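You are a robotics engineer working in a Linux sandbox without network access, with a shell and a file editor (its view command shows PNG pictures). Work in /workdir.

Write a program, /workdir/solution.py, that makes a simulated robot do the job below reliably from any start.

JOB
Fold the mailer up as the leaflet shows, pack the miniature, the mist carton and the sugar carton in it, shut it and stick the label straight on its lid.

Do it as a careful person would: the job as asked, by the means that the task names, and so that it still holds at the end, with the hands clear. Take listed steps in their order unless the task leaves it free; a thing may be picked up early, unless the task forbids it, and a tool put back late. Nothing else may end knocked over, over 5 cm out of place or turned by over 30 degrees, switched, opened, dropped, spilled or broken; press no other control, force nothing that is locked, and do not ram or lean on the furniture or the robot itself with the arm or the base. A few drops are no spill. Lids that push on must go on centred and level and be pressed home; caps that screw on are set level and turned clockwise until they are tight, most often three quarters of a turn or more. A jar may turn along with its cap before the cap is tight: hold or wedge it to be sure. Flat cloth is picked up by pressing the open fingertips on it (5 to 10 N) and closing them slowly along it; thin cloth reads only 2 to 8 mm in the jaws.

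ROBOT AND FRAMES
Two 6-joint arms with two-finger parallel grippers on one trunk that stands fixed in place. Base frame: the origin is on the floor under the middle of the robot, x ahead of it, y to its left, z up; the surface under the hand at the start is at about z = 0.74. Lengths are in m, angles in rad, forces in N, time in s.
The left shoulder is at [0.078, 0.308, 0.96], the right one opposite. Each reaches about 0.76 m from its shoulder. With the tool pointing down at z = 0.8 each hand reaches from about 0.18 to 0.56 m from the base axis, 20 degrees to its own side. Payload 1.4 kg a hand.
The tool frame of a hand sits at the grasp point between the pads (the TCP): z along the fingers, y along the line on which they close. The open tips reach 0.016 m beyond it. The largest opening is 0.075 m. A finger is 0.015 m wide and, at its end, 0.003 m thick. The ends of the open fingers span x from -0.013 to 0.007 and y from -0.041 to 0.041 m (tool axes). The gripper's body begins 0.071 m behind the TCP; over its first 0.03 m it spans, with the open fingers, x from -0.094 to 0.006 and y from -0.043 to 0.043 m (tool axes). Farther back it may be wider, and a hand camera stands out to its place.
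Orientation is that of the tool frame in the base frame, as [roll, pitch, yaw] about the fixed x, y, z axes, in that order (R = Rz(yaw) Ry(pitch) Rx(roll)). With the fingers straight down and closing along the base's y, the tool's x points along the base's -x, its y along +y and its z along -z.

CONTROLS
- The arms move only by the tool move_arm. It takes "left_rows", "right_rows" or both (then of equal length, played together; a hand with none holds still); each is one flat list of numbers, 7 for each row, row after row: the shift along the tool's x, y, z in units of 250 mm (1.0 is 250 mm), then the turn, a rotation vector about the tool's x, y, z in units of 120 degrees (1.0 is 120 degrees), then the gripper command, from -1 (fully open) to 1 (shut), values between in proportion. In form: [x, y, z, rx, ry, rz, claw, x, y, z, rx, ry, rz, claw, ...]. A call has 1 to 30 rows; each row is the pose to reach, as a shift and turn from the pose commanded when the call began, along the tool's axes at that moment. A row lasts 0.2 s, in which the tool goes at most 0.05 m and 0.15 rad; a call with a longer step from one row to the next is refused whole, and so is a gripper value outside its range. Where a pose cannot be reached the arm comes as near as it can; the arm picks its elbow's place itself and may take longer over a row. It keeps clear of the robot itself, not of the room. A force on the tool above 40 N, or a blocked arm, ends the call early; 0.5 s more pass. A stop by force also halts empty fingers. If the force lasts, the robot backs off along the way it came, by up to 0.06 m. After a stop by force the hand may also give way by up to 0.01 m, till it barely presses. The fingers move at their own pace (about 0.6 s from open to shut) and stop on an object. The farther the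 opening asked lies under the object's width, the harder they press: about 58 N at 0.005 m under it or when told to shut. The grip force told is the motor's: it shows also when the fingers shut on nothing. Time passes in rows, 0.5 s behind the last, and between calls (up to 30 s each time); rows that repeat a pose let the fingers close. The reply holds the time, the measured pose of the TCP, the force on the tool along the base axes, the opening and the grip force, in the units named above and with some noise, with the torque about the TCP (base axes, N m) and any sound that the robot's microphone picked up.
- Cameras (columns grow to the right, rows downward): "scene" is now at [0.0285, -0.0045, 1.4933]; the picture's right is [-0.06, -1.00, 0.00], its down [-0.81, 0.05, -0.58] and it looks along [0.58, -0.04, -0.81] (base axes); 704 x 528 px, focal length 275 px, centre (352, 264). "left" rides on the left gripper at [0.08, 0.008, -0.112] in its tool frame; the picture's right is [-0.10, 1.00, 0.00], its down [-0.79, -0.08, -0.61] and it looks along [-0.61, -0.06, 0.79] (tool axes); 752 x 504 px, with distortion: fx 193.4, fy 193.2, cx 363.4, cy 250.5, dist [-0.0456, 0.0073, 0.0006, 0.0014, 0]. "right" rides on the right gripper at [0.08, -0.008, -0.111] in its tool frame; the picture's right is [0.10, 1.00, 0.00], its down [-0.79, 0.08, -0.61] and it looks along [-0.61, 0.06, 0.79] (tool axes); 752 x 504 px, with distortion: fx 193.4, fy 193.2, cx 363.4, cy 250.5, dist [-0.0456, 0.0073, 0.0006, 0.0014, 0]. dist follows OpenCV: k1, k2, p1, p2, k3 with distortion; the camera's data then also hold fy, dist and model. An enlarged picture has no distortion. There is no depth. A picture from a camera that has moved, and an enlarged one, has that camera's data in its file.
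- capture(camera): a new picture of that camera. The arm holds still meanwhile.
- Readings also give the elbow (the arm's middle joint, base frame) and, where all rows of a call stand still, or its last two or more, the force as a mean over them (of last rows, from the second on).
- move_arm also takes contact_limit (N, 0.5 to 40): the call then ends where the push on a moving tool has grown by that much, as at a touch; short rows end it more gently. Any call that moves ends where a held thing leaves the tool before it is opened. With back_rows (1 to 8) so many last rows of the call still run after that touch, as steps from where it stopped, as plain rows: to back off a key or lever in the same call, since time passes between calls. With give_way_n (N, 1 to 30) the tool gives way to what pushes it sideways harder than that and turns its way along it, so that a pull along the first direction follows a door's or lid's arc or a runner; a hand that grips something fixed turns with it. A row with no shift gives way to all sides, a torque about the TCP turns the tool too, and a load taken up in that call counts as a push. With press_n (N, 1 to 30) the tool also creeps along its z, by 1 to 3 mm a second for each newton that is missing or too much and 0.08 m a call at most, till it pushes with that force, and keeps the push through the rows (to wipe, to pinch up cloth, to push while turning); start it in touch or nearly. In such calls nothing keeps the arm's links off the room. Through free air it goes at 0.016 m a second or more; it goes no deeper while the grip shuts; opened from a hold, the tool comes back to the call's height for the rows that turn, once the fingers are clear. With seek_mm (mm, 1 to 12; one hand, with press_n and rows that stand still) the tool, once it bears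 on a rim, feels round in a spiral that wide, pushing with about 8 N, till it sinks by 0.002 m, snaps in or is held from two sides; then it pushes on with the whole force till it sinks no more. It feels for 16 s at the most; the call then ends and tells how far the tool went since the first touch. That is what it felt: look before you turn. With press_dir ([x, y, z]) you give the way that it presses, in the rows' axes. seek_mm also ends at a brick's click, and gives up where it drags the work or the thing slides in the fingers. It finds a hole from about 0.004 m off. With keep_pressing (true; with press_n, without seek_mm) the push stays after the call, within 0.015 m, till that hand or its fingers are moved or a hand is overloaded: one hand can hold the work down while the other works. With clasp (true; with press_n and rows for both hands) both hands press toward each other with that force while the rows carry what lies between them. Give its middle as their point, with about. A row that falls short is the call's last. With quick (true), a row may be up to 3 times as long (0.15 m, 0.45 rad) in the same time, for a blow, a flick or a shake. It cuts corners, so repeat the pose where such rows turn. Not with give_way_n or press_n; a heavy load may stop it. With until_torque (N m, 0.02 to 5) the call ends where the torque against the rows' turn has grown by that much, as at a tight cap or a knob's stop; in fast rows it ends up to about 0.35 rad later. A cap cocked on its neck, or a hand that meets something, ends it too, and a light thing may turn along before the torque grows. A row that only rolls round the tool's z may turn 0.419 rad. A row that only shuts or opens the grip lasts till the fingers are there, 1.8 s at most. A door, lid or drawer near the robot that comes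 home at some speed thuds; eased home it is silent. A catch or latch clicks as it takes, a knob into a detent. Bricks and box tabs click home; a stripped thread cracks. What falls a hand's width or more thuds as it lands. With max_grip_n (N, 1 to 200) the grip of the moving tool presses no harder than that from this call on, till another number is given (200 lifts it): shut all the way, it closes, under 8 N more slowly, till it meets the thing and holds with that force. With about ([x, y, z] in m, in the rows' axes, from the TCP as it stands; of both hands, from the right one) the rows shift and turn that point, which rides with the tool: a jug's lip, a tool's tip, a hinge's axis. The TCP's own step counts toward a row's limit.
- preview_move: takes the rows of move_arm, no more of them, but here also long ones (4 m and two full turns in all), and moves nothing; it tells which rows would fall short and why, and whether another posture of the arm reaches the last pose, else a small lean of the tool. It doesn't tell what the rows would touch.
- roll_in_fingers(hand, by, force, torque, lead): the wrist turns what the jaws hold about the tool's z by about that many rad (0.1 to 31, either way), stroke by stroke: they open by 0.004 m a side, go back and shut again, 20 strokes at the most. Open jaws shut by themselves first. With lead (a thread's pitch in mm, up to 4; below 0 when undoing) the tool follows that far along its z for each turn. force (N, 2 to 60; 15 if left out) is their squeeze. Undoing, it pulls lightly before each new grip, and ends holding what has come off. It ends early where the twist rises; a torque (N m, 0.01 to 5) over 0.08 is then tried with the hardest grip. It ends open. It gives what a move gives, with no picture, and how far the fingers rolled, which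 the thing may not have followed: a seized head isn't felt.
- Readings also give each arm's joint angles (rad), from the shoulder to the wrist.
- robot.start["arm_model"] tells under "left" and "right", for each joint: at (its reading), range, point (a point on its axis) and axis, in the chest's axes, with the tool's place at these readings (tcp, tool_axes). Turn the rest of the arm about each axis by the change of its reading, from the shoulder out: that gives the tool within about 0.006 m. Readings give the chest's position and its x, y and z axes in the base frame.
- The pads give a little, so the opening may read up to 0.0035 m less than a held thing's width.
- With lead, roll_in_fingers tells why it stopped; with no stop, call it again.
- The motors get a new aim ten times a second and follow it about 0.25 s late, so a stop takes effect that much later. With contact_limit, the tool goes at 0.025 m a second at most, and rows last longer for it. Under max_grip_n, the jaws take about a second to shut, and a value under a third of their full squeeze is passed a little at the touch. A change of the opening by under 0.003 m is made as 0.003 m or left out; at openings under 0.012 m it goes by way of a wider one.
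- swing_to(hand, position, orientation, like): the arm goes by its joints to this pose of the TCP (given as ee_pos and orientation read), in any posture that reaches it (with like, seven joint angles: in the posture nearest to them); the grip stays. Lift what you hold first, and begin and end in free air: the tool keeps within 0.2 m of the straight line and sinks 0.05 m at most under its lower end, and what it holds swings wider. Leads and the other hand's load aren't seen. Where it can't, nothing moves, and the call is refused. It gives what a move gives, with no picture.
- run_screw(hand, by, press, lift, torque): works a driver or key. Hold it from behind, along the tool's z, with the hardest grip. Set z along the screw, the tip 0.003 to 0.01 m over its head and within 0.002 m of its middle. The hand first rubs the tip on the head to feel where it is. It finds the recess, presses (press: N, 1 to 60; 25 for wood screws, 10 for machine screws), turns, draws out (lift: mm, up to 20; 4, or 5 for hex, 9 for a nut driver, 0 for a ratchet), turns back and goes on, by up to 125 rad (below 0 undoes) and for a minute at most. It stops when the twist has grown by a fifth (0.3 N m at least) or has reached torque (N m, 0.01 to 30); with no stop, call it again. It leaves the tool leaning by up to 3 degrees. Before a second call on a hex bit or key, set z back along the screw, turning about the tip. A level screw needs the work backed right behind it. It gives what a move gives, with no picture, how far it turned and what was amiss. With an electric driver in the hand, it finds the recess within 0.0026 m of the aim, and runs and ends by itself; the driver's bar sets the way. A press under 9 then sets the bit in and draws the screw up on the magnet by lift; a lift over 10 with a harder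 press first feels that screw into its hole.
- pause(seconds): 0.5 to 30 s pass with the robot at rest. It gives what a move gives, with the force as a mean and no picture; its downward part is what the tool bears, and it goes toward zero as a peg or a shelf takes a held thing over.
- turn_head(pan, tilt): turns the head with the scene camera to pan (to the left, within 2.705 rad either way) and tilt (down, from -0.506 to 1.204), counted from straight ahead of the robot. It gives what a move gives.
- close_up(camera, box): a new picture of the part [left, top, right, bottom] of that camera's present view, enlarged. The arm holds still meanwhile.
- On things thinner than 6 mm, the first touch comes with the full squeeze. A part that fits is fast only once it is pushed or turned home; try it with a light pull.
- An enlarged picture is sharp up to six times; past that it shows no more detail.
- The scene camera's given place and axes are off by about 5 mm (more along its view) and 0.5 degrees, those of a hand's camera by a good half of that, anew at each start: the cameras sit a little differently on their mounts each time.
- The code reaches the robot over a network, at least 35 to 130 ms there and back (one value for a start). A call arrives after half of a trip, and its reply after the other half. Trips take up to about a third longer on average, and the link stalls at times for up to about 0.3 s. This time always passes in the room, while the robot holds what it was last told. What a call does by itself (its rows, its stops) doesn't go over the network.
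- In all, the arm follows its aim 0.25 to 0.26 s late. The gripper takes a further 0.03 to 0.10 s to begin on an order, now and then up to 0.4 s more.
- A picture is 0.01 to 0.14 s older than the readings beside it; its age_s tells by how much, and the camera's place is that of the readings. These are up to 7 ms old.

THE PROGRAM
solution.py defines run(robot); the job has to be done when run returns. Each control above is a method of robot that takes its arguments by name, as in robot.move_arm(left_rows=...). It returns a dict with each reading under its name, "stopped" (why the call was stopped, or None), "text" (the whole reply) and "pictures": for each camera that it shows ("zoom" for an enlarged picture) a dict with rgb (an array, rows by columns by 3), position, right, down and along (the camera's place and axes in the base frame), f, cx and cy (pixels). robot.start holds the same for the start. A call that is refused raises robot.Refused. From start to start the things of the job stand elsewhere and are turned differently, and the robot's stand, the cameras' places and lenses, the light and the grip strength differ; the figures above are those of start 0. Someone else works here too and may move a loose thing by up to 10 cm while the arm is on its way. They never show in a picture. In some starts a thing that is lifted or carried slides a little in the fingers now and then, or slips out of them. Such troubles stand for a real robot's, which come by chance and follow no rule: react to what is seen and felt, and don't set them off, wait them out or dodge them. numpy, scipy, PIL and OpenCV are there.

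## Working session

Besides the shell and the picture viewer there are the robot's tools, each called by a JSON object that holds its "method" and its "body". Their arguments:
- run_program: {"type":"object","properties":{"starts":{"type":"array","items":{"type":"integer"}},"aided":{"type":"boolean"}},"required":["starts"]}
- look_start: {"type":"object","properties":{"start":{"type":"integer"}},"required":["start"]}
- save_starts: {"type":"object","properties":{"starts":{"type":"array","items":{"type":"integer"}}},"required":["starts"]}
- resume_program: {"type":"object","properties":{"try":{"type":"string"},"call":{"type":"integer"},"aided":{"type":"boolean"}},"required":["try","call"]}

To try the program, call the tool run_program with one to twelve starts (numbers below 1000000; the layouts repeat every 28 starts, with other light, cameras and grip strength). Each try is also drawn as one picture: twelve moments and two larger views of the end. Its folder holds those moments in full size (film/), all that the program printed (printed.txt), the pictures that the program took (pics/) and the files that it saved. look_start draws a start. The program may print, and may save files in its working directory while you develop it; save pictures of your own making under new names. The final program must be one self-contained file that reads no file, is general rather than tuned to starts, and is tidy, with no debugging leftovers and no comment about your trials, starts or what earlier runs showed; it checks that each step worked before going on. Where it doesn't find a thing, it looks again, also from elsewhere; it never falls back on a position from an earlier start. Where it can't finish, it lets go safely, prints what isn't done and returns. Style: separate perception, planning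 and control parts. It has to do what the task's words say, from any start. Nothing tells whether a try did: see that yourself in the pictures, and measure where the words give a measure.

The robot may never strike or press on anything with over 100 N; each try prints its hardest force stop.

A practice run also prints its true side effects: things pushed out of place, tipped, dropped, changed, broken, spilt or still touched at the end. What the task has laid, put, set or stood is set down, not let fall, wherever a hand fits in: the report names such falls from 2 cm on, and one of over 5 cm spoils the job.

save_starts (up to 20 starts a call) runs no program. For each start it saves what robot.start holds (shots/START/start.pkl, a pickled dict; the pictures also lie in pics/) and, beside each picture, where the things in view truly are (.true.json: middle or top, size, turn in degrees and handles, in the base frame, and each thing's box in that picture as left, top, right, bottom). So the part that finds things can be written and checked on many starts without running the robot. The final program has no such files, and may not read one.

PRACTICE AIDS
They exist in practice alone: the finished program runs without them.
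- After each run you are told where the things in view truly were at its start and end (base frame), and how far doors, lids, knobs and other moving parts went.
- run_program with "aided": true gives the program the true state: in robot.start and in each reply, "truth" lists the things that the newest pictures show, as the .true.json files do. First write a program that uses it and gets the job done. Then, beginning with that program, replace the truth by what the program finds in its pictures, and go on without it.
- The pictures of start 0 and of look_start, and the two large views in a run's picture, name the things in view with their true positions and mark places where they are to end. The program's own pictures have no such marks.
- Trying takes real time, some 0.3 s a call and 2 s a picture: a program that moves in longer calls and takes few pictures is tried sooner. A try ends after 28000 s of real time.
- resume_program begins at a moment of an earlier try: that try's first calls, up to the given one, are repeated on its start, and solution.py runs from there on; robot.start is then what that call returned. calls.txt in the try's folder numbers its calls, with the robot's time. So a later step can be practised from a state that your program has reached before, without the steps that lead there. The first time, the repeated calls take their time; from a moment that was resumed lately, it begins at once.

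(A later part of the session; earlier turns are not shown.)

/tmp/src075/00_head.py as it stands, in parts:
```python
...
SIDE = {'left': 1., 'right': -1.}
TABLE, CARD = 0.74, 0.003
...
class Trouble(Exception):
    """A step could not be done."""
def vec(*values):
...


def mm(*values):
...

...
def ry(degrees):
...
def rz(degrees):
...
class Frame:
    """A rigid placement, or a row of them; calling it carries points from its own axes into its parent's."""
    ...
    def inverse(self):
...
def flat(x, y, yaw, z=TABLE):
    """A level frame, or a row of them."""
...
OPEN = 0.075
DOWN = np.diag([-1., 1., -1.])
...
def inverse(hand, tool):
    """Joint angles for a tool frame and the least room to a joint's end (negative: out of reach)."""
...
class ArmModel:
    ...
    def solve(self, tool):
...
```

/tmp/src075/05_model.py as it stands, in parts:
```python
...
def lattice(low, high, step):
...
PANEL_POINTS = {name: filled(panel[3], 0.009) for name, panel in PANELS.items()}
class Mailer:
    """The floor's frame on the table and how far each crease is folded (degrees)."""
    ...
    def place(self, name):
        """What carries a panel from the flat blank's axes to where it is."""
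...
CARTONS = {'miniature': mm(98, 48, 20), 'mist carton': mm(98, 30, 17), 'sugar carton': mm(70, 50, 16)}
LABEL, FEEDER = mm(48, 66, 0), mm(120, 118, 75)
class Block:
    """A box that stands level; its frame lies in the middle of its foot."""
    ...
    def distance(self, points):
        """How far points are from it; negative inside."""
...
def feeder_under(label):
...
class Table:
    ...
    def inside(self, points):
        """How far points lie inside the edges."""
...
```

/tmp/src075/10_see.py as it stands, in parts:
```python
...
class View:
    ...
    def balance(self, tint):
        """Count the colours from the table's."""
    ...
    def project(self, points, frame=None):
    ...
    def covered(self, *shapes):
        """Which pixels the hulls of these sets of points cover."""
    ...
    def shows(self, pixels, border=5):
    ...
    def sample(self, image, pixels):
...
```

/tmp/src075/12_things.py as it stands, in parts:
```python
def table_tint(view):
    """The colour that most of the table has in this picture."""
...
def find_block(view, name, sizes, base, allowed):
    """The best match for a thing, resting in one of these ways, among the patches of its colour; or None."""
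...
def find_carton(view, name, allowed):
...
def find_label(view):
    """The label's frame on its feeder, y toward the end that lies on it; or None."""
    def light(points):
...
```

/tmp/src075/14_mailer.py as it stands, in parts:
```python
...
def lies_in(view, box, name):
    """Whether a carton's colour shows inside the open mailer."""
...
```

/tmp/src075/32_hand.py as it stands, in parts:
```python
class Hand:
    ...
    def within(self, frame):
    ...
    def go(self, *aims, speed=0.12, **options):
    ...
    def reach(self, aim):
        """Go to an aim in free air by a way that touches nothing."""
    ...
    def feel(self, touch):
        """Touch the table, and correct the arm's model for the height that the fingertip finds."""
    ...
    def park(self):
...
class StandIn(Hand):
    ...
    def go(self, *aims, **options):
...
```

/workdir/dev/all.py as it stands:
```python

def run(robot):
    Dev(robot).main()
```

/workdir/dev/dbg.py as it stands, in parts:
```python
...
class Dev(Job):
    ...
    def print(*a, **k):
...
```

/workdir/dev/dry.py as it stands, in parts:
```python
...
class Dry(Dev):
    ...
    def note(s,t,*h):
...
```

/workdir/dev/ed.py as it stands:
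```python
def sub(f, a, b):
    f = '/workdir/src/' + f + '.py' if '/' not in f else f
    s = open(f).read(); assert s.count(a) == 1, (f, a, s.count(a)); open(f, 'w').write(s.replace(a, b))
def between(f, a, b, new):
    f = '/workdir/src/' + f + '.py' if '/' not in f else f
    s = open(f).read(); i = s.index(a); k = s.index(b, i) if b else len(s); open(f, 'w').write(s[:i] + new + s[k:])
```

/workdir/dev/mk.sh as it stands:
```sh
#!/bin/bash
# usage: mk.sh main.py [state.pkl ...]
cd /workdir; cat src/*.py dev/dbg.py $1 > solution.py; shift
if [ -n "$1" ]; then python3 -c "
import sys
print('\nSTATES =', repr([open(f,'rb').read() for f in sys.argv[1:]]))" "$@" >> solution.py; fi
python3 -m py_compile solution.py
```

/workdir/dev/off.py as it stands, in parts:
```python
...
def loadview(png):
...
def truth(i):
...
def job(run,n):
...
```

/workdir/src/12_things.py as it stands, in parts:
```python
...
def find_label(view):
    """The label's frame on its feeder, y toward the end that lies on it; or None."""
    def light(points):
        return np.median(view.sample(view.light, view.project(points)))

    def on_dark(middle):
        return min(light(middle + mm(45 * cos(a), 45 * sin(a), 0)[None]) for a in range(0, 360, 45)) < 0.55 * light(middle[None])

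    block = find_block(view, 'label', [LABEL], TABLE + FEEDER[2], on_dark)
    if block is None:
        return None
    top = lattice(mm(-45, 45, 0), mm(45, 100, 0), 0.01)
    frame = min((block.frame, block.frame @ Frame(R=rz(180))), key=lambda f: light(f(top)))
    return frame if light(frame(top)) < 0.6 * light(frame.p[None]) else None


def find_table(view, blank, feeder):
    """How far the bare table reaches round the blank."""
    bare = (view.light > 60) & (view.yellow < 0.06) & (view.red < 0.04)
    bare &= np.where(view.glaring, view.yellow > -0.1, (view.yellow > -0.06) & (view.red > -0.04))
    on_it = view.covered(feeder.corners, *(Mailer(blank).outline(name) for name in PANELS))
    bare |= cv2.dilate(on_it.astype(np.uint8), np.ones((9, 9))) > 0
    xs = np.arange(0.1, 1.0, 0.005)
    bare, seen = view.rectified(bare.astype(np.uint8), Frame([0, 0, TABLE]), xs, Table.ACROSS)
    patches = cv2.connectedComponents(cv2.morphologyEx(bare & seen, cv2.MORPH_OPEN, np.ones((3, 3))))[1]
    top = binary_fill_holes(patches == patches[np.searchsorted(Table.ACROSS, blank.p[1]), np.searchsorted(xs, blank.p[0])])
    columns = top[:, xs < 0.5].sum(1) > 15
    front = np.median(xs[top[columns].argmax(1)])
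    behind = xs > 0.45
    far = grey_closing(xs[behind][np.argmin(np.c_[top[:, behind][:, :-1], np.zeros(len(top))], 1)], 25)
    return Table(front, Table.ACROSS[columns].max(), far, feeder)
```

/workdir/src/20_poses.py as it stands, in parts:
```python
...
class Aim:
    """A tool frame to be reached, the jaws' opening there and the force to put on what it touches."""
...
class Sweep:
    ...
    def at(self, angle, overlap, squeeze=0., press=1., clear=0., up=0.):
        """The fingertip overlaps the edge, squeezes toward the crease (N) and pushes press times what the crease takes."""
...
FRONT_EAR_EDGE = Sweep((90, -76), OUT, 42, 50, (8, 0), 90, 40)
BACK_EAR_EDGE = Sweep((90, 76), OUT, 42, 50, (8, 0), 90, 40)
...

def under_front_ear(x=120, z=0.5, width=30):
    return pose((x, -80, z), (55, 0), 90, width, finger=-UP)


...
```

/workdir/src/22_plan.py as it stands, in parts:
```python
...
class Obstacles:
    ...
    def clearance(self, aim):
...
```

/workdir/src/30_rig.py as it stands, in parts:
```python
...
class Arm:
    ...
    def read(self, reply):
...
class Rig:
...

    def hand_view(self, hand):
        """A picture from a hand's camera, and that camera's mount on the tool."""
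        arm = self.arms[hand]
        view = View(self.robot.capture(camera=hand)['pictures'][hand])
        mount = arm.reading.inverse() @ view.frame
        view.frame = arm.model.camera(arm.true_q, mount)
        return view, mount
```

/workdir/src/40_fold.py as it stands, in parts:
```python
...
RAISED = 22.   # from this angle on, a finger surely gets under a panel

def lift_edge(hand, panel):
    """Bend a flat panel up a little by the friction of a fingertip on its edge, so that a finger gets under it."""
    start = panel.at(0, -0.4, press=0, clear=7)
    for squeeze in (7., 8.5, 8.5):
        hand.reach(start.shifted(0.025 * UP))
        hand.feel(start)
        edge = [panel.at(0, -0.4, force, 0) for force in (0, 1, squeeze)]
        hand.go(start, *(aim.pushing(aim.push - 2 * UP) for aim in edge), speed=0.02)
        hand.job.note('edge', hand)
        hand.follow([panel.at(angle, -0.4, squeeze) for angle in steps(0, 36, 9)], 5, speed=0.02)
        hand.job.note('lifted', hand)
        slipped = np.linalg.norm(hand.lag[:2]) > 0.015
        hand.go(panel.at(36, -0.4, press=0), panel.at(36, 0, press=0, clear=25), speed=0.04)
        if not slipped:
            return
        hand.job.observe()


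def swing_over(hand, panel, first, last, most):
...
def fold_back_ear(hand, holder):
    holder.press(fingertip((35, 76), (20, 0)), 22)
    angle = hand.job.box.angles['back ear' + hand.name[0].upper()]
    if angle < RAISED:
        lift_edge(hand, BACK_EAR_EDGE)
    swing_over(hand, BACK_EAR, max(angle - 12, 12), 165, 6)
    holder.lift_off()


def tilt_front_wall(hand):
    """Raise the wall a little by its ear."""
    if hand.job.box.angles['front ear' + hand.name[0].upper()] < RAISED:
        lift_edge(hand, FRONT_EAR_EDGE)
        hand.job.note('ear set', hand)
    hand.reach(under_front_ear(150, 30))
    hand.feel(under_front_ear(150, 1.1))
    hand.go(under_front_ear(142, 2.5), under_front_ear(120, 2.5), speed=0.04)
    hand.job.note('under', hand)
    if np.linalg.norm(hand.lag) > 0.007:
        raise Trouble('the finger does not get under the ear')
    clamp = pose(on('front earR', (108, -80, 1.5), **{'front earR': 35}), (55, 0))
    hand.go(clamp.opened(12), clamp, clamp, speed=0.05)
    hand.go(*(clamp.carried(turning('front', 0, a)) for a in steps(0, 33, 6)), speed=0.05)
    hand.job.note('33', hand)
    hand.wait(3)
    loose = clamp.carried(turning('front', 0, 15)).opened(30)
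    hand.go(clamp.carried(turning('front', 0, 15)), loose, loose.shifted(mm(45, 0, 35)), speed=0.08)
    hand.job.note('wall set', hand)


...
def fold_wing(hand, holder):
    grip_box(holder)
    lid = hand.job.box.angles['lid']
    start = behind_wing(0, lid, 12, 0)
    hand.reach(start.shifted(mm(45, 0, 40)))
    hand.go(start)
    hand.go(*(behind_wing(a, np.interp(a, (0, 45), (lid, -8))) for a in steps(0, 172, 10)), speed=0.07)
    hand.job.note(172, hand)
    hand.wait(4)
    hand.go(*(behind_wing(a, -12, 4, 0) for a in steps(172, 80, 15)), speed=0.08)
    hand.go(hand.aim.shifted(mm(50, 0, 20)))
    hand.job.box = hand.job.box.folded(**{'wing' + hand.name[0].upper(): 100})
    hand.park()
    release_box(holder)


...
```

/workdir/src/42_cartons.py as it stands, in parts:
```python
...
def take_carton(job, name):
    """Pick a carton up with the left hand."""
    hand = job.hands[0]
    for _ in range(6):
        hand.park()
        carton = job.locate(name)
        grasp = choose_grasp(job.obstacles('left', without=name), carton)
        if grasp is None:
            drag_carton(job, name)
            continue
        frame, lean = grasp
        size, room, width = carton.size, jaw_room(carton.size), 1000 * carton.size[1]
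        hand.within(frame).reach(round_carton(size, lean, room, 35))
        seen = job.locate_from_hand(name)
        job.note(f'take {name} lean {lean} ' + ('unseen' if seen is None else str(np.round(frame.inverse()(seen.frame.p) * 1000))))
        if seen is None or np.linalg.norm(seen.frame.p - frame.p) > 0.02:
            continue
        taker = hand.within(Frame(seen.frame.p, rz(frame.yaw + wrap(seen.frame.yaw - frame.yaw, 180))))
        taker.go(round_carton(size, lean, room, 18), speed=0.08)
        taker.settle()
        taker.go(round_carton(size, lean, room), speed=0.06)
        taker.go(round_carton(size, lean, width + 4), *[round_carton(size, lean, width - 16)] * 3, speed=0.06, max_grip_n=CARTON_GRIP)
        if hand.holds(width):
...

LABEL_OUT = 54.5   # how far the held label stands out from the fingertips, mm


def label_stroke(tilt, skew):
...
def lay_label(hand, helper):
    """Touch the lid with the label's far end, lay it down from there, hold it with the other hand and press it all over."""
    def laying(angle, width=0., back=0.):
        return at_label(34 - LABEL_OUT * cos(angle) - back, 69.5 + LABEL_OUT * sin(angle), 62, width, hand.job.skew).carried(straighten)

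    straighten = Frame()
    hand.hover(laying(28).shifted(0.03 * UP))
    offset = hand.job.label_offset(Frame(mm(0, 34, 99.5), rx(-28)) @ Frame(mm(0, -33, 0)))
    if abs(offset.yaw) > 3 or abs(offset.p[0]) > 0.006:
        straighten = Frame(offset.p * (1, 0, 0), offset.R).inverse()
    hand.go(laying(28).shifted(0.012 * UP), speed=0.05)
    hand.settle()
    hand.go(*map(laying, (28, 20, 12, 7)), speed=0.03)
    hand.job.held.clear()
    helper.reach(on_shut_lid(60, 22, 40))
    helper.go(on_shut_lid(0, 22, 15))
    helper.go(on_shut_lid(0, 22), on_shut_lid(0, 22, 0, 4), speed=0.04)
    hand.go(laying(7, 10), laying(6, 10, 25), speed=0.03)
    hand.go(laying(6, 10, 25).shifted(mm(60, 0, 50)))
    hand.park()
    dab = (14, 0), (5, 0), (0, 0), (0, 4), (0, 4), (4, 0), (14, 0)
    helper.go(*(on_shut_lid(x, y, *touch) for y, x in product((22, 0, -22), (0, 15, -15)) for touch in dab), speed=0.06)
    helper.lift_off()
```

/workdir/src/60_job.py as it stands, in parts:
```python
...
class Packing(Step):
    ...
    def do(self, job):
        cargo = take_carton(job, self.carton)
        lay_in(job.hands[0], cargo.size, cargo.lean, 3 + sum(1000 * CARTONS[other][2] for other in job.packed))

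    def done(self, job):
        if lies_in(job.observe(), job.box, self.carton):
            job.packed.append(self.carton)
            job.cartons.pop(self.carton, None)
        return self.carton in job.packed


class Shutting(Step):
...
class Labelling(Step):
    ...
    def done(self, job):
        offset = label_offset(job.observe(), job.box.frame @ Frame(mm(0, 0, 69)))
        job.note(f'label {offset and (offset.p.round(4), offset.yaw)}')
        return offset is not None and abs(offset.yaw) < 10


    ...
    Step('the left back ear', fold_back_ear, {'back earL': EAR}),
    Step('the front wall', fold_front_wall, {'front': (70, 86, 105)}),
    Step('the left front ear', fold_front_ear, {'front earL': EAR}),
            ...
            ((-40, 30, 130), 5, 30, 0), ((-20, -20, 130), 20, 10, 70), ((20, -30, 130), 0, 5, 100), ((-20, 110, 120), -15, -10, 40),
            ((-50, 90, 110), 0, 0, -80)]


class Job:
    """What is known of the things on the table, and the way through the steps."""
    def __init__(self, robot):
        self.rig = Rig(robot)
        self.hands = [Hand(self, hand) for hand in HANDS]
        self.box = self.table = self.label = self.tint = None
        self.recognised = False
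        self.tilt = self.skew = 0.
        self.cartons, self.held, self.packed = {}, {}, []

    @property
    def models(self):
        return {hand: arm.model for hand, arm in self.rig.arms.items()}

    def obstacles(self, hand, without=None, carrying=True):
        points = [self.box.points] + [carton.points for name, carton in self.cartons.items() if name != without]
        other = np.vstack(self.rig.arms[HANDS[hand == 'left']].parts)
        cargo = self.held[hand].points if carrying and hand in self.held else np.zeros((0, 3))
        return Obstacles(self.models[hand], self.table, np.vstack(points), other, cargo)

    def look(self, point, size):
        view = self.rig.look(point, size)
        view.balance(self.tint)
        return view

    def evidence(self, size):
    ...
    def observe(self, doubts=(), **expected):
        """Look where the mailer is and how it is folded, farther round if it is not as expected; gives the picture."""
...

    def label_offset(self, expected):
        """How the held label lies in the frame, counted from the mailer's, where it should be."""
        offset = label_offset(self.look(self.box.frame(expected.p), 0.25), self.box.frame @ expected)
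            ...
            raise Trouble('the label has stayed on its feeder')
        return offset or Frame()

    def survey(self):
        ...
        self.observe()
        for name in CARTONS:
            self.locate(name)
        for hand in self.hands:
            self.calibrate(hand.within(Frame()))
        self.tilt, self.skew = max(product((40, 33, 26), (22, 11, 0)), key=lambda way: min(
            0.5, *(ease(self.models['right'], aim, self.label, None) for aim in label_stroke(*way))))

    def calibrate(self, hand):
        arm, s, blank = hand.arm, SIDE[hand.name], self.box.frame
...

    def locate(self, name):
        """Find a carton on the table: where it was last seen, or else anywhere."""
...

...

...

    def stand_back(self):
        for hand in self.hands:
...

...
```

```bash
cd /workdir && cat > /tmp/e.py <<'E'
exec(open('/workdir/dev/ed.py').read())
between('12_things',"    top = lattice(mm(-45, 45, 0)","\n\ndef find_table","""    frame = max((block.frame, block.frame @ Frame(R=rz(180))), key=grey_share)
    return frame if light(frame(lattice(mm(-45, 45, 0), mm(45, 100, 0), 0.01))) < 0.7 * light(frame.p[None]) else None
""")
sub('12_things',"""    block = find_block(view, 'label', [LABEL], TABLE + FEEDER[2], on_dark)
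""","""    def grey_share(frame):
        return np.mean(view.yellow[view.covered(feeder_under(frame).corners)] < -0.08)

    block = find_block(view, 'label', [LABEL], TABLE + FEEDER[2], on_dark)
""")
sub('12_things',"< 0.55 * light(middle[None])","< 0.62 * light(middle[None])")
# ears
sub('40_fold','''def lift_edge(hand, panel):
    """Bend a flat panel up a little by the friction of a fingertip on its edge, so that a finger gets under it."""
    start = panel.at(0, -0.4, press=0, clear=7)
    for squeeze in (7., 8.5, 8.5):
''','''def lift_edge(hand, panel, ear):
    """Bend a flat ear up a little by the friction of a fingertip on its edge, so that a finger gets under it; gives its angle."""
    start, ear = panel.at(0, -0.4, press=0, clear=7), ear + hand.side
    for squeeze in (7., 8.5, 8.5):
        if hand.job.box.angles[ear] >= RAISED:
            break
''')
sub('40_fold','''        if not slipped:
            return
        hand.job.observe()
''','''        if not slipped:
            break
        hand.job.observe([ear])
    return hand.job.box.angles[ear]
''')
sub('40_fold','''    angle = hand.job.box.angles['back ear' + hand.name[0].upper()]
    if angle < RAISED:
        lift_edge(hand, BACK_EAR_EDGE)
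''','''    angle = lift_edge(hand, BACK_EAR_EDGE, 'back ear')
''')
between('40_fold',"    if hand.job.box.angles['front ear' +","        raise Trouble('the finger does not get under","""    width = np.interp(lift_edge(hand, FRONT_EAR_EDGE, 'front ear'), (25, 45), (30, 50))
    hand.job.note('ear set', hand)
    hand.reach(under_front_ear(150, 30, width))
    hand.feel(under_front_ear(150, 1.1, width))
    hand.go(under_front_ear(142, 3.3, width), under_front_ear(120, 4, width), speed=0.04)
    hand.job.note('under', hand)
    if np.linalg.norm(hand.lag) > 0.009:
""")
sub('40_fold',"'wing' + hand.name[0].upper()","'wing' + hand.side")
sub('20_poses',"def under_front_ear(x=120, z=0.5, width=30):","def under_front_ear(x, z, width):")
sub('32_hand','''    @property
    def aim(self):
        if self.frame:''','''    @property
    def side(self):
        """The letter that ends the names of the panels on its side."""
        return self.name[0].upper()

    @property
    def aim(self):
        if self.frame:''')
sub('60_job',"{'front': (70, 86, 105)}","{'front': (70, 86, 105), 'front earL': (-30, 18, 140)}")
# searching
between('60_job',"    def locate(self, name):","    def stand_back(self):",'''    def hand_view(self, hand):
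        view = self.rig.hand_view(hand.name)[0]
        view.balance(table_tint(view))
        return view

    def search(self, spots, hand):
        """Pictures of these spots (middle, size) from the head, and then from a hand of its side of the table."""
        for middle, size in spots:
            yield self.look(middle, size)
        for x, y, ahead in LOOKOUTS:
            aim = Aim(Frame([x, y * SIDE[hand.name], TABLE + 0.17], ry(-ahead) @ DOWN), OPEN)
            if self.obstacles(hand.name).clearance(aim) > 0.02:
                hand.within(Frame()).reach(aim)
                yield self.hand_view(hand)

    def seek(self, name):
        """A carton on the table, where it was last seen or else anywhere; or None."""
        def allowed(point):
            return self.table.inside(point) > 0 and self.table.clearance(point) > 0

        last = [(self.cartons[name].frame.p, 0.26)] if name in self.cartons else []
        for view in self.search(last + [(vec(0.45, y, TABLE), 0.55) for y in (0.28, 0.4, 0., -0.3)], self.hands[0]):
            carton = find_carton(view, name, allowed)
            if carton and view.shows(view.project(carton.corners)).all():
                return carton
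        return None

    def locate(self, name):
        carton = self.seek(name)
        if carton is None:
            raise Trouble(f'the {name} is not in sight')
        self.cartons[name] = carton
        return carton

    def locate_label(self):
        """Find the label on its feeder."""
        for middle, size in ((vec(0.45, 0, TABLE), 1.05), (vec(0.4, -0.35, TABLE), 0.55), (vec(0.4, 0.35, TABLE), 0.55)):
            label = find_label(self.look(middle, size))
            if label:
                self.label = find_label(self.look(label.p, 0.22)) or label
                return
        raise Trouble('the label is not in sight')

    def locate_from_hand(self, name):
        return find_carton(self.hand_view(self.hands[0]), name, lambda point: np.linalg.norm(point - self.cartons[name].frame.p) < 0.15)

''')
E
python3 /tmp/e.py; grep -h 'label (' runs/07[56]_start*/out.txt | sed 's/np.float64//; s/array//' | cut -c1-70 | paste - - | head -20; grep -l 'label (' runs/07[56]_start*/out.txt | tr '\n' ' '; grep -h 'take ' runs/07[56]_start*/out.txt | grep -c unseen; sed -n '/^def search_blank/,$p' src/10_see.py
```

```text
#1076 held label (([-0.0008, -0.0062,  0.    ]), (0.8717142375133876))	#1111 label (([0.0023, 0.0004, 0.    ]), (-1.396783529546596))
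#965 held label (([ 0.0021, -0.0066,  0.    ]), (0.5695876726409068))	#1000 label (([ 0.002 , -0.0035,  0.    ]), (-1.3929987908475991))
#1103 held label (([ 0.0033, -0.0034,  0.    ]), (-0.7551395668258749)	#1138 label (([ 0.0032, -0.0022,  0.    ]), (-1.0609343200676735))
#993 held label (([ 0.0023, -0.0042,  0.    ]), (0.5128353209484118))	#1028 label (([ 0.0049, -0.0058,  0.    ]), (-1.6492603529257792))
#947 held label (([-0.0034,  0.0048,  0.    ]), (0.614537673902049))	#982 label (([0.0011, 0.0031, 0.    ]), (-1.7723869298533688))
#1068 held label (([0.004 , 0.0003, 0.    ]), (0.9154507167629049))	#1103 label (([ 0.0049, -0.0021,  0.    ]), (-0.7443361705853418))
#1071 held label (([-0.0016, -0.0047,  0.    ]), (0.5565766497834943))	#1108 label (([ 0.0006, -0.0036,  0.    ]), (-0.7710180887609256))
#999 held label (([-0.0028, -0.0015,  0.    ]), (0.12182788879543695))	#1034 label (([-0.0018, -0.002 ,  0.    ]), (-1.066153133443251))
#970 held label (([ 0.0008, -0.0069,  0.    ]), (1.8990219007746136))	#1005 label (([ 0.0012, -0.0026,  0.    ]), (-0.18847300527730226))
#1033 held label (([-0.0004, -0.0069,  0.    ]), (2.050729966276321))	#1068 label (([ 0.0011, -0.004 ,  0.    ]), (0.6213583901818964))
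#967 held label (([-0.0036, -0.0049,  0.    ]), (4.104426313734635))	#1002 label (([ 0.0045, -0.0031,  0.    ]), (-2.512239834915917))
#1059 held label (([-0.0061, -0.0059,  0.    ]), (1.4646643474493573))	#1094 label (([ 0.0028, -0.003 ,  0.    ]), (-1.878258305962575))
#967 held label (([ 0.0025, -0.0035,  0.    ]), (0.7486890172601762))	#1004 label (([ 0.0031, -0.0007,  0.    ]), (0.05529799565954363))
#1059 held label (([-0.0035, -0.0083,  0.    ]), (4.915225519115808))	#1096 label (([ 0.0027, -0.0065,  0.    ]), (-3.4649511056329203))
runs/075_start0/out.txt runs/075_start1/out.txt runs/075_start13/out.txt runs/075_start14/out.txt runs/075_start4/out.txt runs/076_start17/out.txt runs/076_start2/out.txt runs/076_start31/out.txt runs/076_start33/out.txt runs/076_start34/out.txt runs/076_start37/out.txt runs/076_start40/out.txt runs/076_start43/out.txt runs/076_start7/out.txt 0
def search_blank(view):
    """The blank's rough place and turn, by trying its outline everywhere on the table."""
    cell = 0.005
    xs, ys = np.arange(-0.15, 1.0, cell), np.arange(-0.7, 0.7, cell)
    plane = Frame([0, 0, TABLE + CARD])
    brown, seen = view.rectified(view.brown, plane, xs, ys)
    light, _ = view.rectified(view.light, plane, xs, ys)
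    brown = cv2.GaussianBlur(brown, (0, 0), 1.2)
    slopes = np.dstack(np.gradient(brown)[::-1])
    slopes /= np.linalg.norm(slopes, axis=2, keepdims=True) + 0.01
    slopes *= cv2.erode((seen & (light > 55)).astype(np.uint8), np.ones((3, 3)))[..., None]
    points, normals = along_outline(OUTLINE, 0.004)
    half, best = 60, (-np.inf, None)
    for yaw in range(0, 360, 3):
        template = np.zeros((2 * half + 1, 2 * half + 1, 2), np.float32)
        cells = np.round(points @ rz(yaw).T / cell).astype(int) + half
        np.add.at(template, (cells[:, 1], cells[:, 0]), -(normals @ rz(yaw).T)[:, :2])
        _, score, _, (i, j) = cv2.minMaxLoc(cv2.matchTemplate(slopes.astype(np.float32), template, cv2.TM_CCORR))
        if score > best[0]:
            best = (score, Frame([xs[i + half], ys[j + half], TABLE], rz(yaw)))
    return best[1], best[0] / len(points)


def fit_blank(view, blank, reaches=(14, 8, 5, 3)):
    """The blank's frame, refined by sliding and turning it on the table."""
    frame, _, hits = fit_camera(view, view.frame, blank, reaches, np.eye(6)[:, [0, 1, 5]])
    return view.frame @ frame.inverse() @ blank, hits


def sight_blank(view, blank, unsure):
    """The blank's edges in a hand camera's picture, or None. While the arm is little known, the search is wider."""
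    turns = np.r_[np.zeros((1, 3)), 0.07 * np.eye(3), -0.07 * np.eye(3)][:7 if unsure else 1]
    fits = (fit_camera(view, view.frame.nudged(np.r_[0, 0, 0, turn]), blank, (25, 16, 10, 6, 4, 3)[not unsure:]) for turn in turns)
    _, edges, hits = max(fits, key=lambda fit: fit[2])
    return edges if hits > 90 else None


def fit_arm(model, sights):
    """Set an arm's model so that all of its camera's sights of the blank agree."""
    def misfit(x):
        parts = [0.5 * edges.misfit(model.camera(q, mount, x)) for q, mount, edges in sights]
        parts = [e / np.sqrt(1 + np.abs(e) / 3) * np.sqrt(40 / len(e)) for e in parts]
        return np.concatenate(parts + [x / model.SPREAD])

    model.x = least_squares(misfit, model.x, x_scale=model.SPREAD, xtol=1e-4, ftol=1e-4).x
```

```bash
cd /workdir && cat > /tmp/e.py <<'E'
exec(open('/workdir/dev/ed.py').read())
sub('42_cartons','''    if abs(offset.yaw) > 3 or abs(offset.p[0]) > 0.006:
        straighten = Frame(offset.p * (1, 0, 0), offset.R).inverse()
''','''    if offset and (abs(offset.yaw - LABEL_TWIST) > 2 or abs(offset.p[0]) > 0.008):
        straighten = Frame(offset.p * (1, 0, 0), rz(offset.yaw - LABEL_TWIST)).inverse()
''')
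sub('42_cartons',"LABEL_OUT = 54.5   # how far the held label stands out from the fingertips, mm\n","LABEL_OUT = 54.5   # how far the held label stands out from the fingertips, mm\nLABEL_TWIST = 2.3  # how far it looks turned in the jaws when it will lie straight, degrees\n")
sub('60_job',"        return offset or Frame()\n","        return offset\n")
sub('32_hand','''    def label_offset(self, expected):
        return Frame()''','''    def label_offset(self, expected):
        return None''')
sub('60_job','''        for name in CARTONS:
            self.locate(name)
        for hand in self.hands:
            self.calibrate(hand.within(Frame()))
''','''        for hand in self.hands:
            self.calibrate(hand.within(Frame()))
        for name in CARTONS:
            self.locate(name)
            self.stand_back()
''')
sub('60_job','''            ((-50, 90, 110), 0, 0, -80)]
''','''            ((-50, 90, 110), 0, 0, -80)]
# From where it searches the table: ahead, outward (m), lean ahead.
LOOKOUTS = [(0.33, 0.4, 10), (0.42, 0.25, 25), (0.32, 0.17, 0), (0.42, 0.05, 25)]
''')
between('60_job',"    def search(self, spots, hand):","    def seek(self","""    def search(self, spots):
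        \"\"\"Pictures of these spots (middle, size) from the head; then, against glare, of the table from the left hand.\"\"\"
        for middle, size in spots:
            yield self.look(middle, size)
        for x, y, ahead in LOOKOUTS:
            aim = Aim(Frame([x, y, TABLE + 0.17], ry(-ahead) @ DOWN), OPEN)
            if self.obstacles('left').clearance(aim) > 0.02:
                self.hands[0].within(Frame()).reach(aim)
                yield self.look_from_hand()

""")
between('60_job',"    def hand_view(self, hand):","    def search(self",'''    def look_from_hand(self):
        view = self.rig.hand_view('left')[0]
        view.balance(table_tint(view))
        return view

''')
sub('60_job',"for y in (0.28, 0.4, 0., -0.3)], self.hands[0]):","for y in (0.28, 0.4, 0., -0.3)]):")
sub('60_job',"self.hand_view(self.hands[0]), name","self.look_from_hand(), name")
sub('42_cartons',"    for _ in range(6):\n        hand.park()\n        carton = job.locate(name)","    for attempt in range(6):\n        hand.park()\n        carton = job.locate(name)")
sub('42_cartons',"        seen = job.locate_from_hand(name)\n","        seen = job.locate_from_hand(name) or (carton if attempt % 2 else None)\n")
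sub('60_job','''for other in job.packed))

    def done(self, job):
        if lies_in(job.observe(), job.box, self.carton):''','''for other in job.packed))
        job.laid = self.carton

    def done(self, job):
        """Glare can hide a carton's colour, so one that was laid in also counts if it is nowhere on the table."""
        if lies_in(job.observe(), job.box, self.carton) or (job.laid == self.carton and not job.seek(self.carton)):''')
sub('60_job','''            job.cartons.pop(self.carton, None)
''','''            job.cartons.pop(self.carton, None)
        job.laid = None
        job.stand_back()
''')
sub('60_job',"self.box = self.table = self.label = self.tint = None","self.box = self.table = self.label = self.tint = self.laid = None")
sub('60_job','''            return self.table.inside(point) > 0 and self.table.clearance(point) > 0
''','''            return min(self.table.inside(point), self.table.clearance(point), box.distance(point) + 1 - self.box.stands_open) > 0
''')
sub('60_job',"        last = [(self.cartons[name].frame.p, 0.26)]","        box = Block(self.box.frame, mm(186, 110, 68))\n        last = [(self.cartons[name].frame.p, 0.26)]")
E
python3 /tmp/e.py; cat > /tmp/a.py <<'E'
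exec(open('/workdir/dev/off.py').read())
j=job('076_start33',min(int(f.split('state')[-1][:-4]) for f in glob.glob('/workdir/runs/076_start33/state*')))
for x,y,a in LOOKOUTS:
    aim=Aim(Frame([x,y,TABLE+.17],ry(-a)@DOWN),OPEN); print(j.obstacles('left').clearance(aim), j.models['left'].solve(aim.frame), aim.frame.R[:,2])
E
python3 /tmp/a.py
```

```text
0.13412723013616312 (array([-0.3196,  0.1176,  1.9643,  0.8492,  1.5515, -0.2567]), np.float64(0.6489118950532244)) [ 0.1736  0.     -0.9848]
0.15380860236045057 (array([0.1589, 0.178 , 1.9229, 0.5613, 1.6658, 0.2066]), np.float64(0.9368396024535277)) [ 0.4226  0.     -0.9063]
0.15400000000000025 (array([0.4072, 0.2763, 1.7809, 1.0335, 1.5963, 0.465 ]), np.float64(0.46461176575672214)) [ 0.  0. -1.]
0.1538086023604508 (array([0.6481, 0.49  , 1.4822, 0.7597, 1.852 , 0.6649]), np.float64(0.6526577411953132)) [ 0.4226  0.     -0.9063]
```

{"method": "save_starts", "body": {"starts": [56,57,58,59,60,61,62,63,64,65,66,67,68,69,70,71,72,73,74,75]}}

```text
shots/56: start.pkl, pics/000_scene.true.json, pics/000_right.true.json, pics/000_left.true.json
shots/57: start.pkl, pics/000_scene.true.json, pics/000_right.true.json, pics/000_left.true.json
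shots/58: start.pkl, pics/000_scene.true.json, pics/000_right.true.json, pics/000_left.true.json
shots/59: start.pkl, pics/000_scene.true.json, pics/000_right.true.json, pics/000_left.true.json
shots/60: start.pkl, pics/000_scene.true.json, pics/000_right.true.json, pics/000_left.true.json
shots/61: start.pkl, pics/000_scene.true.json, pics/000_right.true.json, pics/000_left.true.json
shots/62: start.pkl, pics/000_scene.true.json, pics/000_right.true.json, pics/000_left.true.json
shots/63: start.pkl, pics/000_scene.true.json, pics/000_right.true.json, pics/000_left.true.json
shots/64: start.pkl, pics/000_scene.true.json, pics/000_right.true.json, pics/000_left.true.json
shots/65: start.pkl, pics/000_scene.true.json, pics/000_right.true.json, pics/000_left.true.json
shots/66: start.pkl, pics/000_scene.true.json, pics/000_right.true.json, pics/000_left.true.json
shots/67: start.pkl, pics/000_scene.true.json, pics/000_right.true.json, pics/000_left.true.json
shots/68: start.pkl, pics/000_scene.true.json, pics/000_right.true.json, pics/000_left.true.json
shots/69: start.pkl, pics/000_scene.true.json, pics/000_right.true.json, pics/000_left.true.json
shots/70: start.pkl, pics/000_scene.true.json, pics/000_right.true.json, pics/000_left.true.json
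shots/71: start.pkl, pics/000_scene.true.json, pics/000_right.true.json, pics/000_left.true.json
shots/72: start.pkl, pics/000_scene.true.json, pics/000_right.true.json, pics/000_left.true.json
shots/73: start.pkl, pics/000_scene.true.json, pics/000_right.true.json, pics/000_left.true.json
shots/74: start.pkl, pics/000_scene.true.json, pics/000_right.true.json, pics/000_left.true.json
shots/75: start.pkl, pics/000_scene.true.json, pics/000_right.true.json, pics/000_left.true.json
```

{"method": "save_starts", "body": {"starts": [84,85,86,87,88,89,90,91,92,93,94,95,96,97,98,99,100,101,102,103]}}

```text
shots/84: start.pkl, pics/000_scene.true.json, pics/000_right.true.json, pics/000_left.true.json
shots/85: start.pkl, pics/000_scene.true.json, pics/000_right.true.json, pics/000_left.true.json
shots/86: start.pkl, pics/000_scene.true.json, pics/000_right.true.json, pics/000_left.true.json
shots/87: start.pkl, pics/000_scene.true.json, pics/000_right.true.json, pics/000_left.true.json
shots/88: start.pkl, pics/000_scene.true.json, pics/000_right.true.json, pics/000_left.true.json
shots/89: start.pkl, pics/000_scene.true.json, pics/000_right.true.json, pics/000_left.true.json
shots/90: start.pkl, pics/000_scene.true.json, pics/000_right.true.json, pics/000_left.true.json
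shots/91: start.pkl, pics/000_scene.true.json, pics/000_right.true.json, pics/000_left.true.json
shots/92: start.pkl, pics/000_scene.true.json, pics/000_right.true.json, pics/000_left.true.json
shots/93: start.pkl, pics/000_scene.true.json, pics/000_right.true.json, pics/000_left.true.json
shots/94: start.pkl, pics/000_scene.true.json, pics/000_right.true.json, pics/000_left.true.json
shots/95: start.pkl, pics/000_scene.true.json, pics/000_right.true.json, pics/000_left.true.json
shots/96: start.pkl, pics/000_scene.true.json, pics/000_right.true.json, pics/000_left.true.json
shots/97: start.pkl, pics/000_scene.true.json, pics/000_right.true.json, pics/000_left.true.json
shots/98: start.pkl, pics/000_scene.true.json, pics/000_right.true.json, pics/000_left.true.json
shots/99: start.pkl, pics/000_scene.true.json, pics/000_right.true.json, pics/000_left.true.json
shots/100: start.pkl, pics/000_scene.true.json, pics/000_right.true.json, pics/000_left.true.json
shots/101: start.pkl, pics/000_scene.true.json, pics/000_right.true.json, pics/000_left.true.json
shots/102: start.pkl, pics/000_scene.true.json, pics/000_right.true.json, pics/000_left.true.json
shots/103: start.pkl, pics/000_scene.true.json, pics/000_right.true.json, pics/000_left.true.json
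```

{"method": "save_starts", "body": {"starts": [112,113,114,115,116,117,118,119,120,121,122,123,124,125,126,127,128,129,130,131]}}

```text
shots/112: start.pkl, pics/000_scene.true.json, pics/000_right.true.json, pics/000_left.true.json
shots/113: start.pkl, pics/000_scene.true.json, pics/000_right.true.json, pics/000_left.true.json
shots/114: start.pkl, pics/000_scene.true.json, pics/000_right.true.json, pics/000_left.true.json
shots/115: start.pkl, pics/000_scene.true.json, pics/000_right.true.json, pics/000_left.true.json
shots/116: start.pkl, pics/000_scene.true.json, pics/000_right.true.json, pics/000_left.true.json
shots/117: start.pkl, pics/000_scene.true.json, pics/000_right.true.json, pics/000_left.true.json
shots/118: start.pkl, pics/000_scene.true.json, pics/000_right.true.json, pics/000_left.true.json
shots/119: start.pkl, pics/000_scene.true.json, pics/000_right.true.json, pics/000_left.true.json
shots/120: start.pkl, pics/000_scene.true.json, pics/000_right.true.json, pics/000_left.true.json
shots/121: start.pkl, pics/000_scene.true.json, pics/000_right.true.json, pics/000_left.true.json
shots/122: start.pkl, pics/000_scene.true.json, pics/000_right.true.json, pics/000_left.true.json
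shots/123: start.pkl, pics/000_scene.true.json, pics/000_right.true.json, pics/000_left.true.json
shots/124: start.pkl, pics/000_scene.true.json, pics/000_right.true.json, pics/000_left.true.json
shots/125: start.pkl, pics/000_scene.true.json, pics/000_right.true.json, pics/000_left.true.json
shots/126: start.pkl, pics/000_scene.true.json, pics/000_right.true.json, pics/000_left.true.json
shots/127: start.pkl, pics/000_scene.true.json, pics/000_right.true.json, pics/000_left.true.json
shots/128: start.pkl, pics/000_scene.true.json, pics/000_right.true.json, pics/000_left.true.json
shots/129: start.pkl, pics/000_scene.true.json, pics/000_right.true.json, pics/000_left.true.json
shots/130: start.pkl, pics/000_scene.true.json, pics/000_right.true.json, pics/000_left.true.json
shots/131: start.pkl, pics/000_scene.true.json, pics/000_right.true.json, pics/000_left.true.json
```

```bash
cd /workdir && cat > /tmp/e.py <<'E'
exec(open('/workdir/dev/ed.py').read())
sub('60_job','''            return min(self.table.inside(point), self.table.clearance(point), box.distance(point) + 1 - self.box.stands_open) > 0
''','''            in_box = self.box.stands_open and Block(self.box.frame, mm(186, 110, 68)).distance(point) < 0
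            return self.table.inside(point) > 0 and self.table.clearance(point) > 0 and not in_box
''')
sub('60_job',"        box = Block(self.box.frame, mm(186, 110, 68))\n        last =","        last =")
E
python3 /tmp/e.py
cat > dev/light.py <<'E'
exec(open('/workdir/dev/off.py').read())
rows=[]
for d in sorted(glob.glob('/workdir/shots/*'),key=lambda d:int(d.split('/')[-1])):
    i=int(d.split('/')[-1]); v=loadview(d+'/pics/000_scene.png'); T=truth(i); tint=table_tint(v); v.balance(tint)
    def at(P):
        uv=v.project(np.atleast_2d(P)); return [float(np.median(v.sample(im,uv))) for im in (v.light,v.red,v.yellow)]
    c=lambda n: T[n].get('centre')
    B=Mailer(flat(*c('mailer')[:2],T['mailer']['yaw']))
    card=[at(B.place(n)(PANEL_POINTS[n])) for n in ('floor','outerL','outerR','lid','front')]
    uv=v.project(lattice((0.3,-0.3,TABLE),(0.65,0.3,TABLE),0.01)); gl=v.sample(np.float32(v.glaring),uv).mean()
    rows.append((i,gl,np.median(v.sample(v.light,uv)),min(k[1]+k[2] for k in card[:1]+card[3:]),*tint))
R=np.array(rows)
for name,k,s in (('glare',1,-1),('dark',2,1),('pale card',3,1),('low yellow tint',5,1),('high tint',5,-1)):
    print(name,' '.join(f'{r[0]:.0f}:{r[k]:.2f}' for r in R[np.argsort(s*R[:,k])][:8]),' median %.2f'%np.median(R[:,k]))
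E
python3 dev/light.py
```

```text
glare 15:0.44 9:0.12 62:0.05 118:0.01 85:0.01 56:0.01 94:0.01 0:0.00  median 0.00
dark 65:107.11 58:107.49 119:107.66 74:109.43 69:117.46 57:120.79 87:121.14 11:121.46  median 139.09
pale card 128:-0.23 100:-0.23 72:-0.23 16:-0.23 56:-0.19 103:-0.18 131:-0.17 112:-0.17  median 0.20
low yellow tint 85:0.07 84:0.11 98:0.11 4:0.12 0:0.12 86:0.14 97:0.14 57:0.14  median 0.19
high tint 59:0.27 18:0.25 131:0.25 19:0.25 62:0.24 102:0.24 117:0.23 14:0.23  median 0.19
```

```bash
cd /workdir && python3 dev/dry.py 076_start33 2>&1 | cut -c1-200 | tail -8 && python3 - <<'E'
exec(open('/workdir/dev/off.py').read())
for r in ('076_start10','076_start39'):
    v=loadview(f'/workdir/runs/{r}/pics/006_zoom.png'); t=table_tint(v)
    for k in ('006','008'):
        v=loadview(f'/workdir/runs/{r}/pics/{k}_zoom.png'); v.balance(t); F=find_label(v); print(F.p,F.yaw)
E
dev/mk.sh dev/all.py
```

```text
   0 slid 6/6 to [ 0.403 -0.02 ] -90
   4 slid 7/7 to [ 0.428 -0.04 ] -100
   5 aside mist carton [0.545 0.385 0.74 ] 120
   6 drawn 12/12 to [0.415 0.1  ] -90
   10 drawn 9/9 to [ 0.39 -0.  ] -90
   12 drawn 5/5 to [ 0.415 -0.02 ] -90
   14 label (array([0., 0., 0.]), np.float64(0.0))
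sim 909 calls 744 cpu 8
[ 0.6124 -0.4513  0.815 ] -117.875826902624
[ 0.6113 -0.4519  0.815 ] -117.77688398886296
[ 0.2656 -0.4285  0.815 ] -56.507558987454864
[ 0.2651 -0.4288  0.815 ] -56.39847637171347
```

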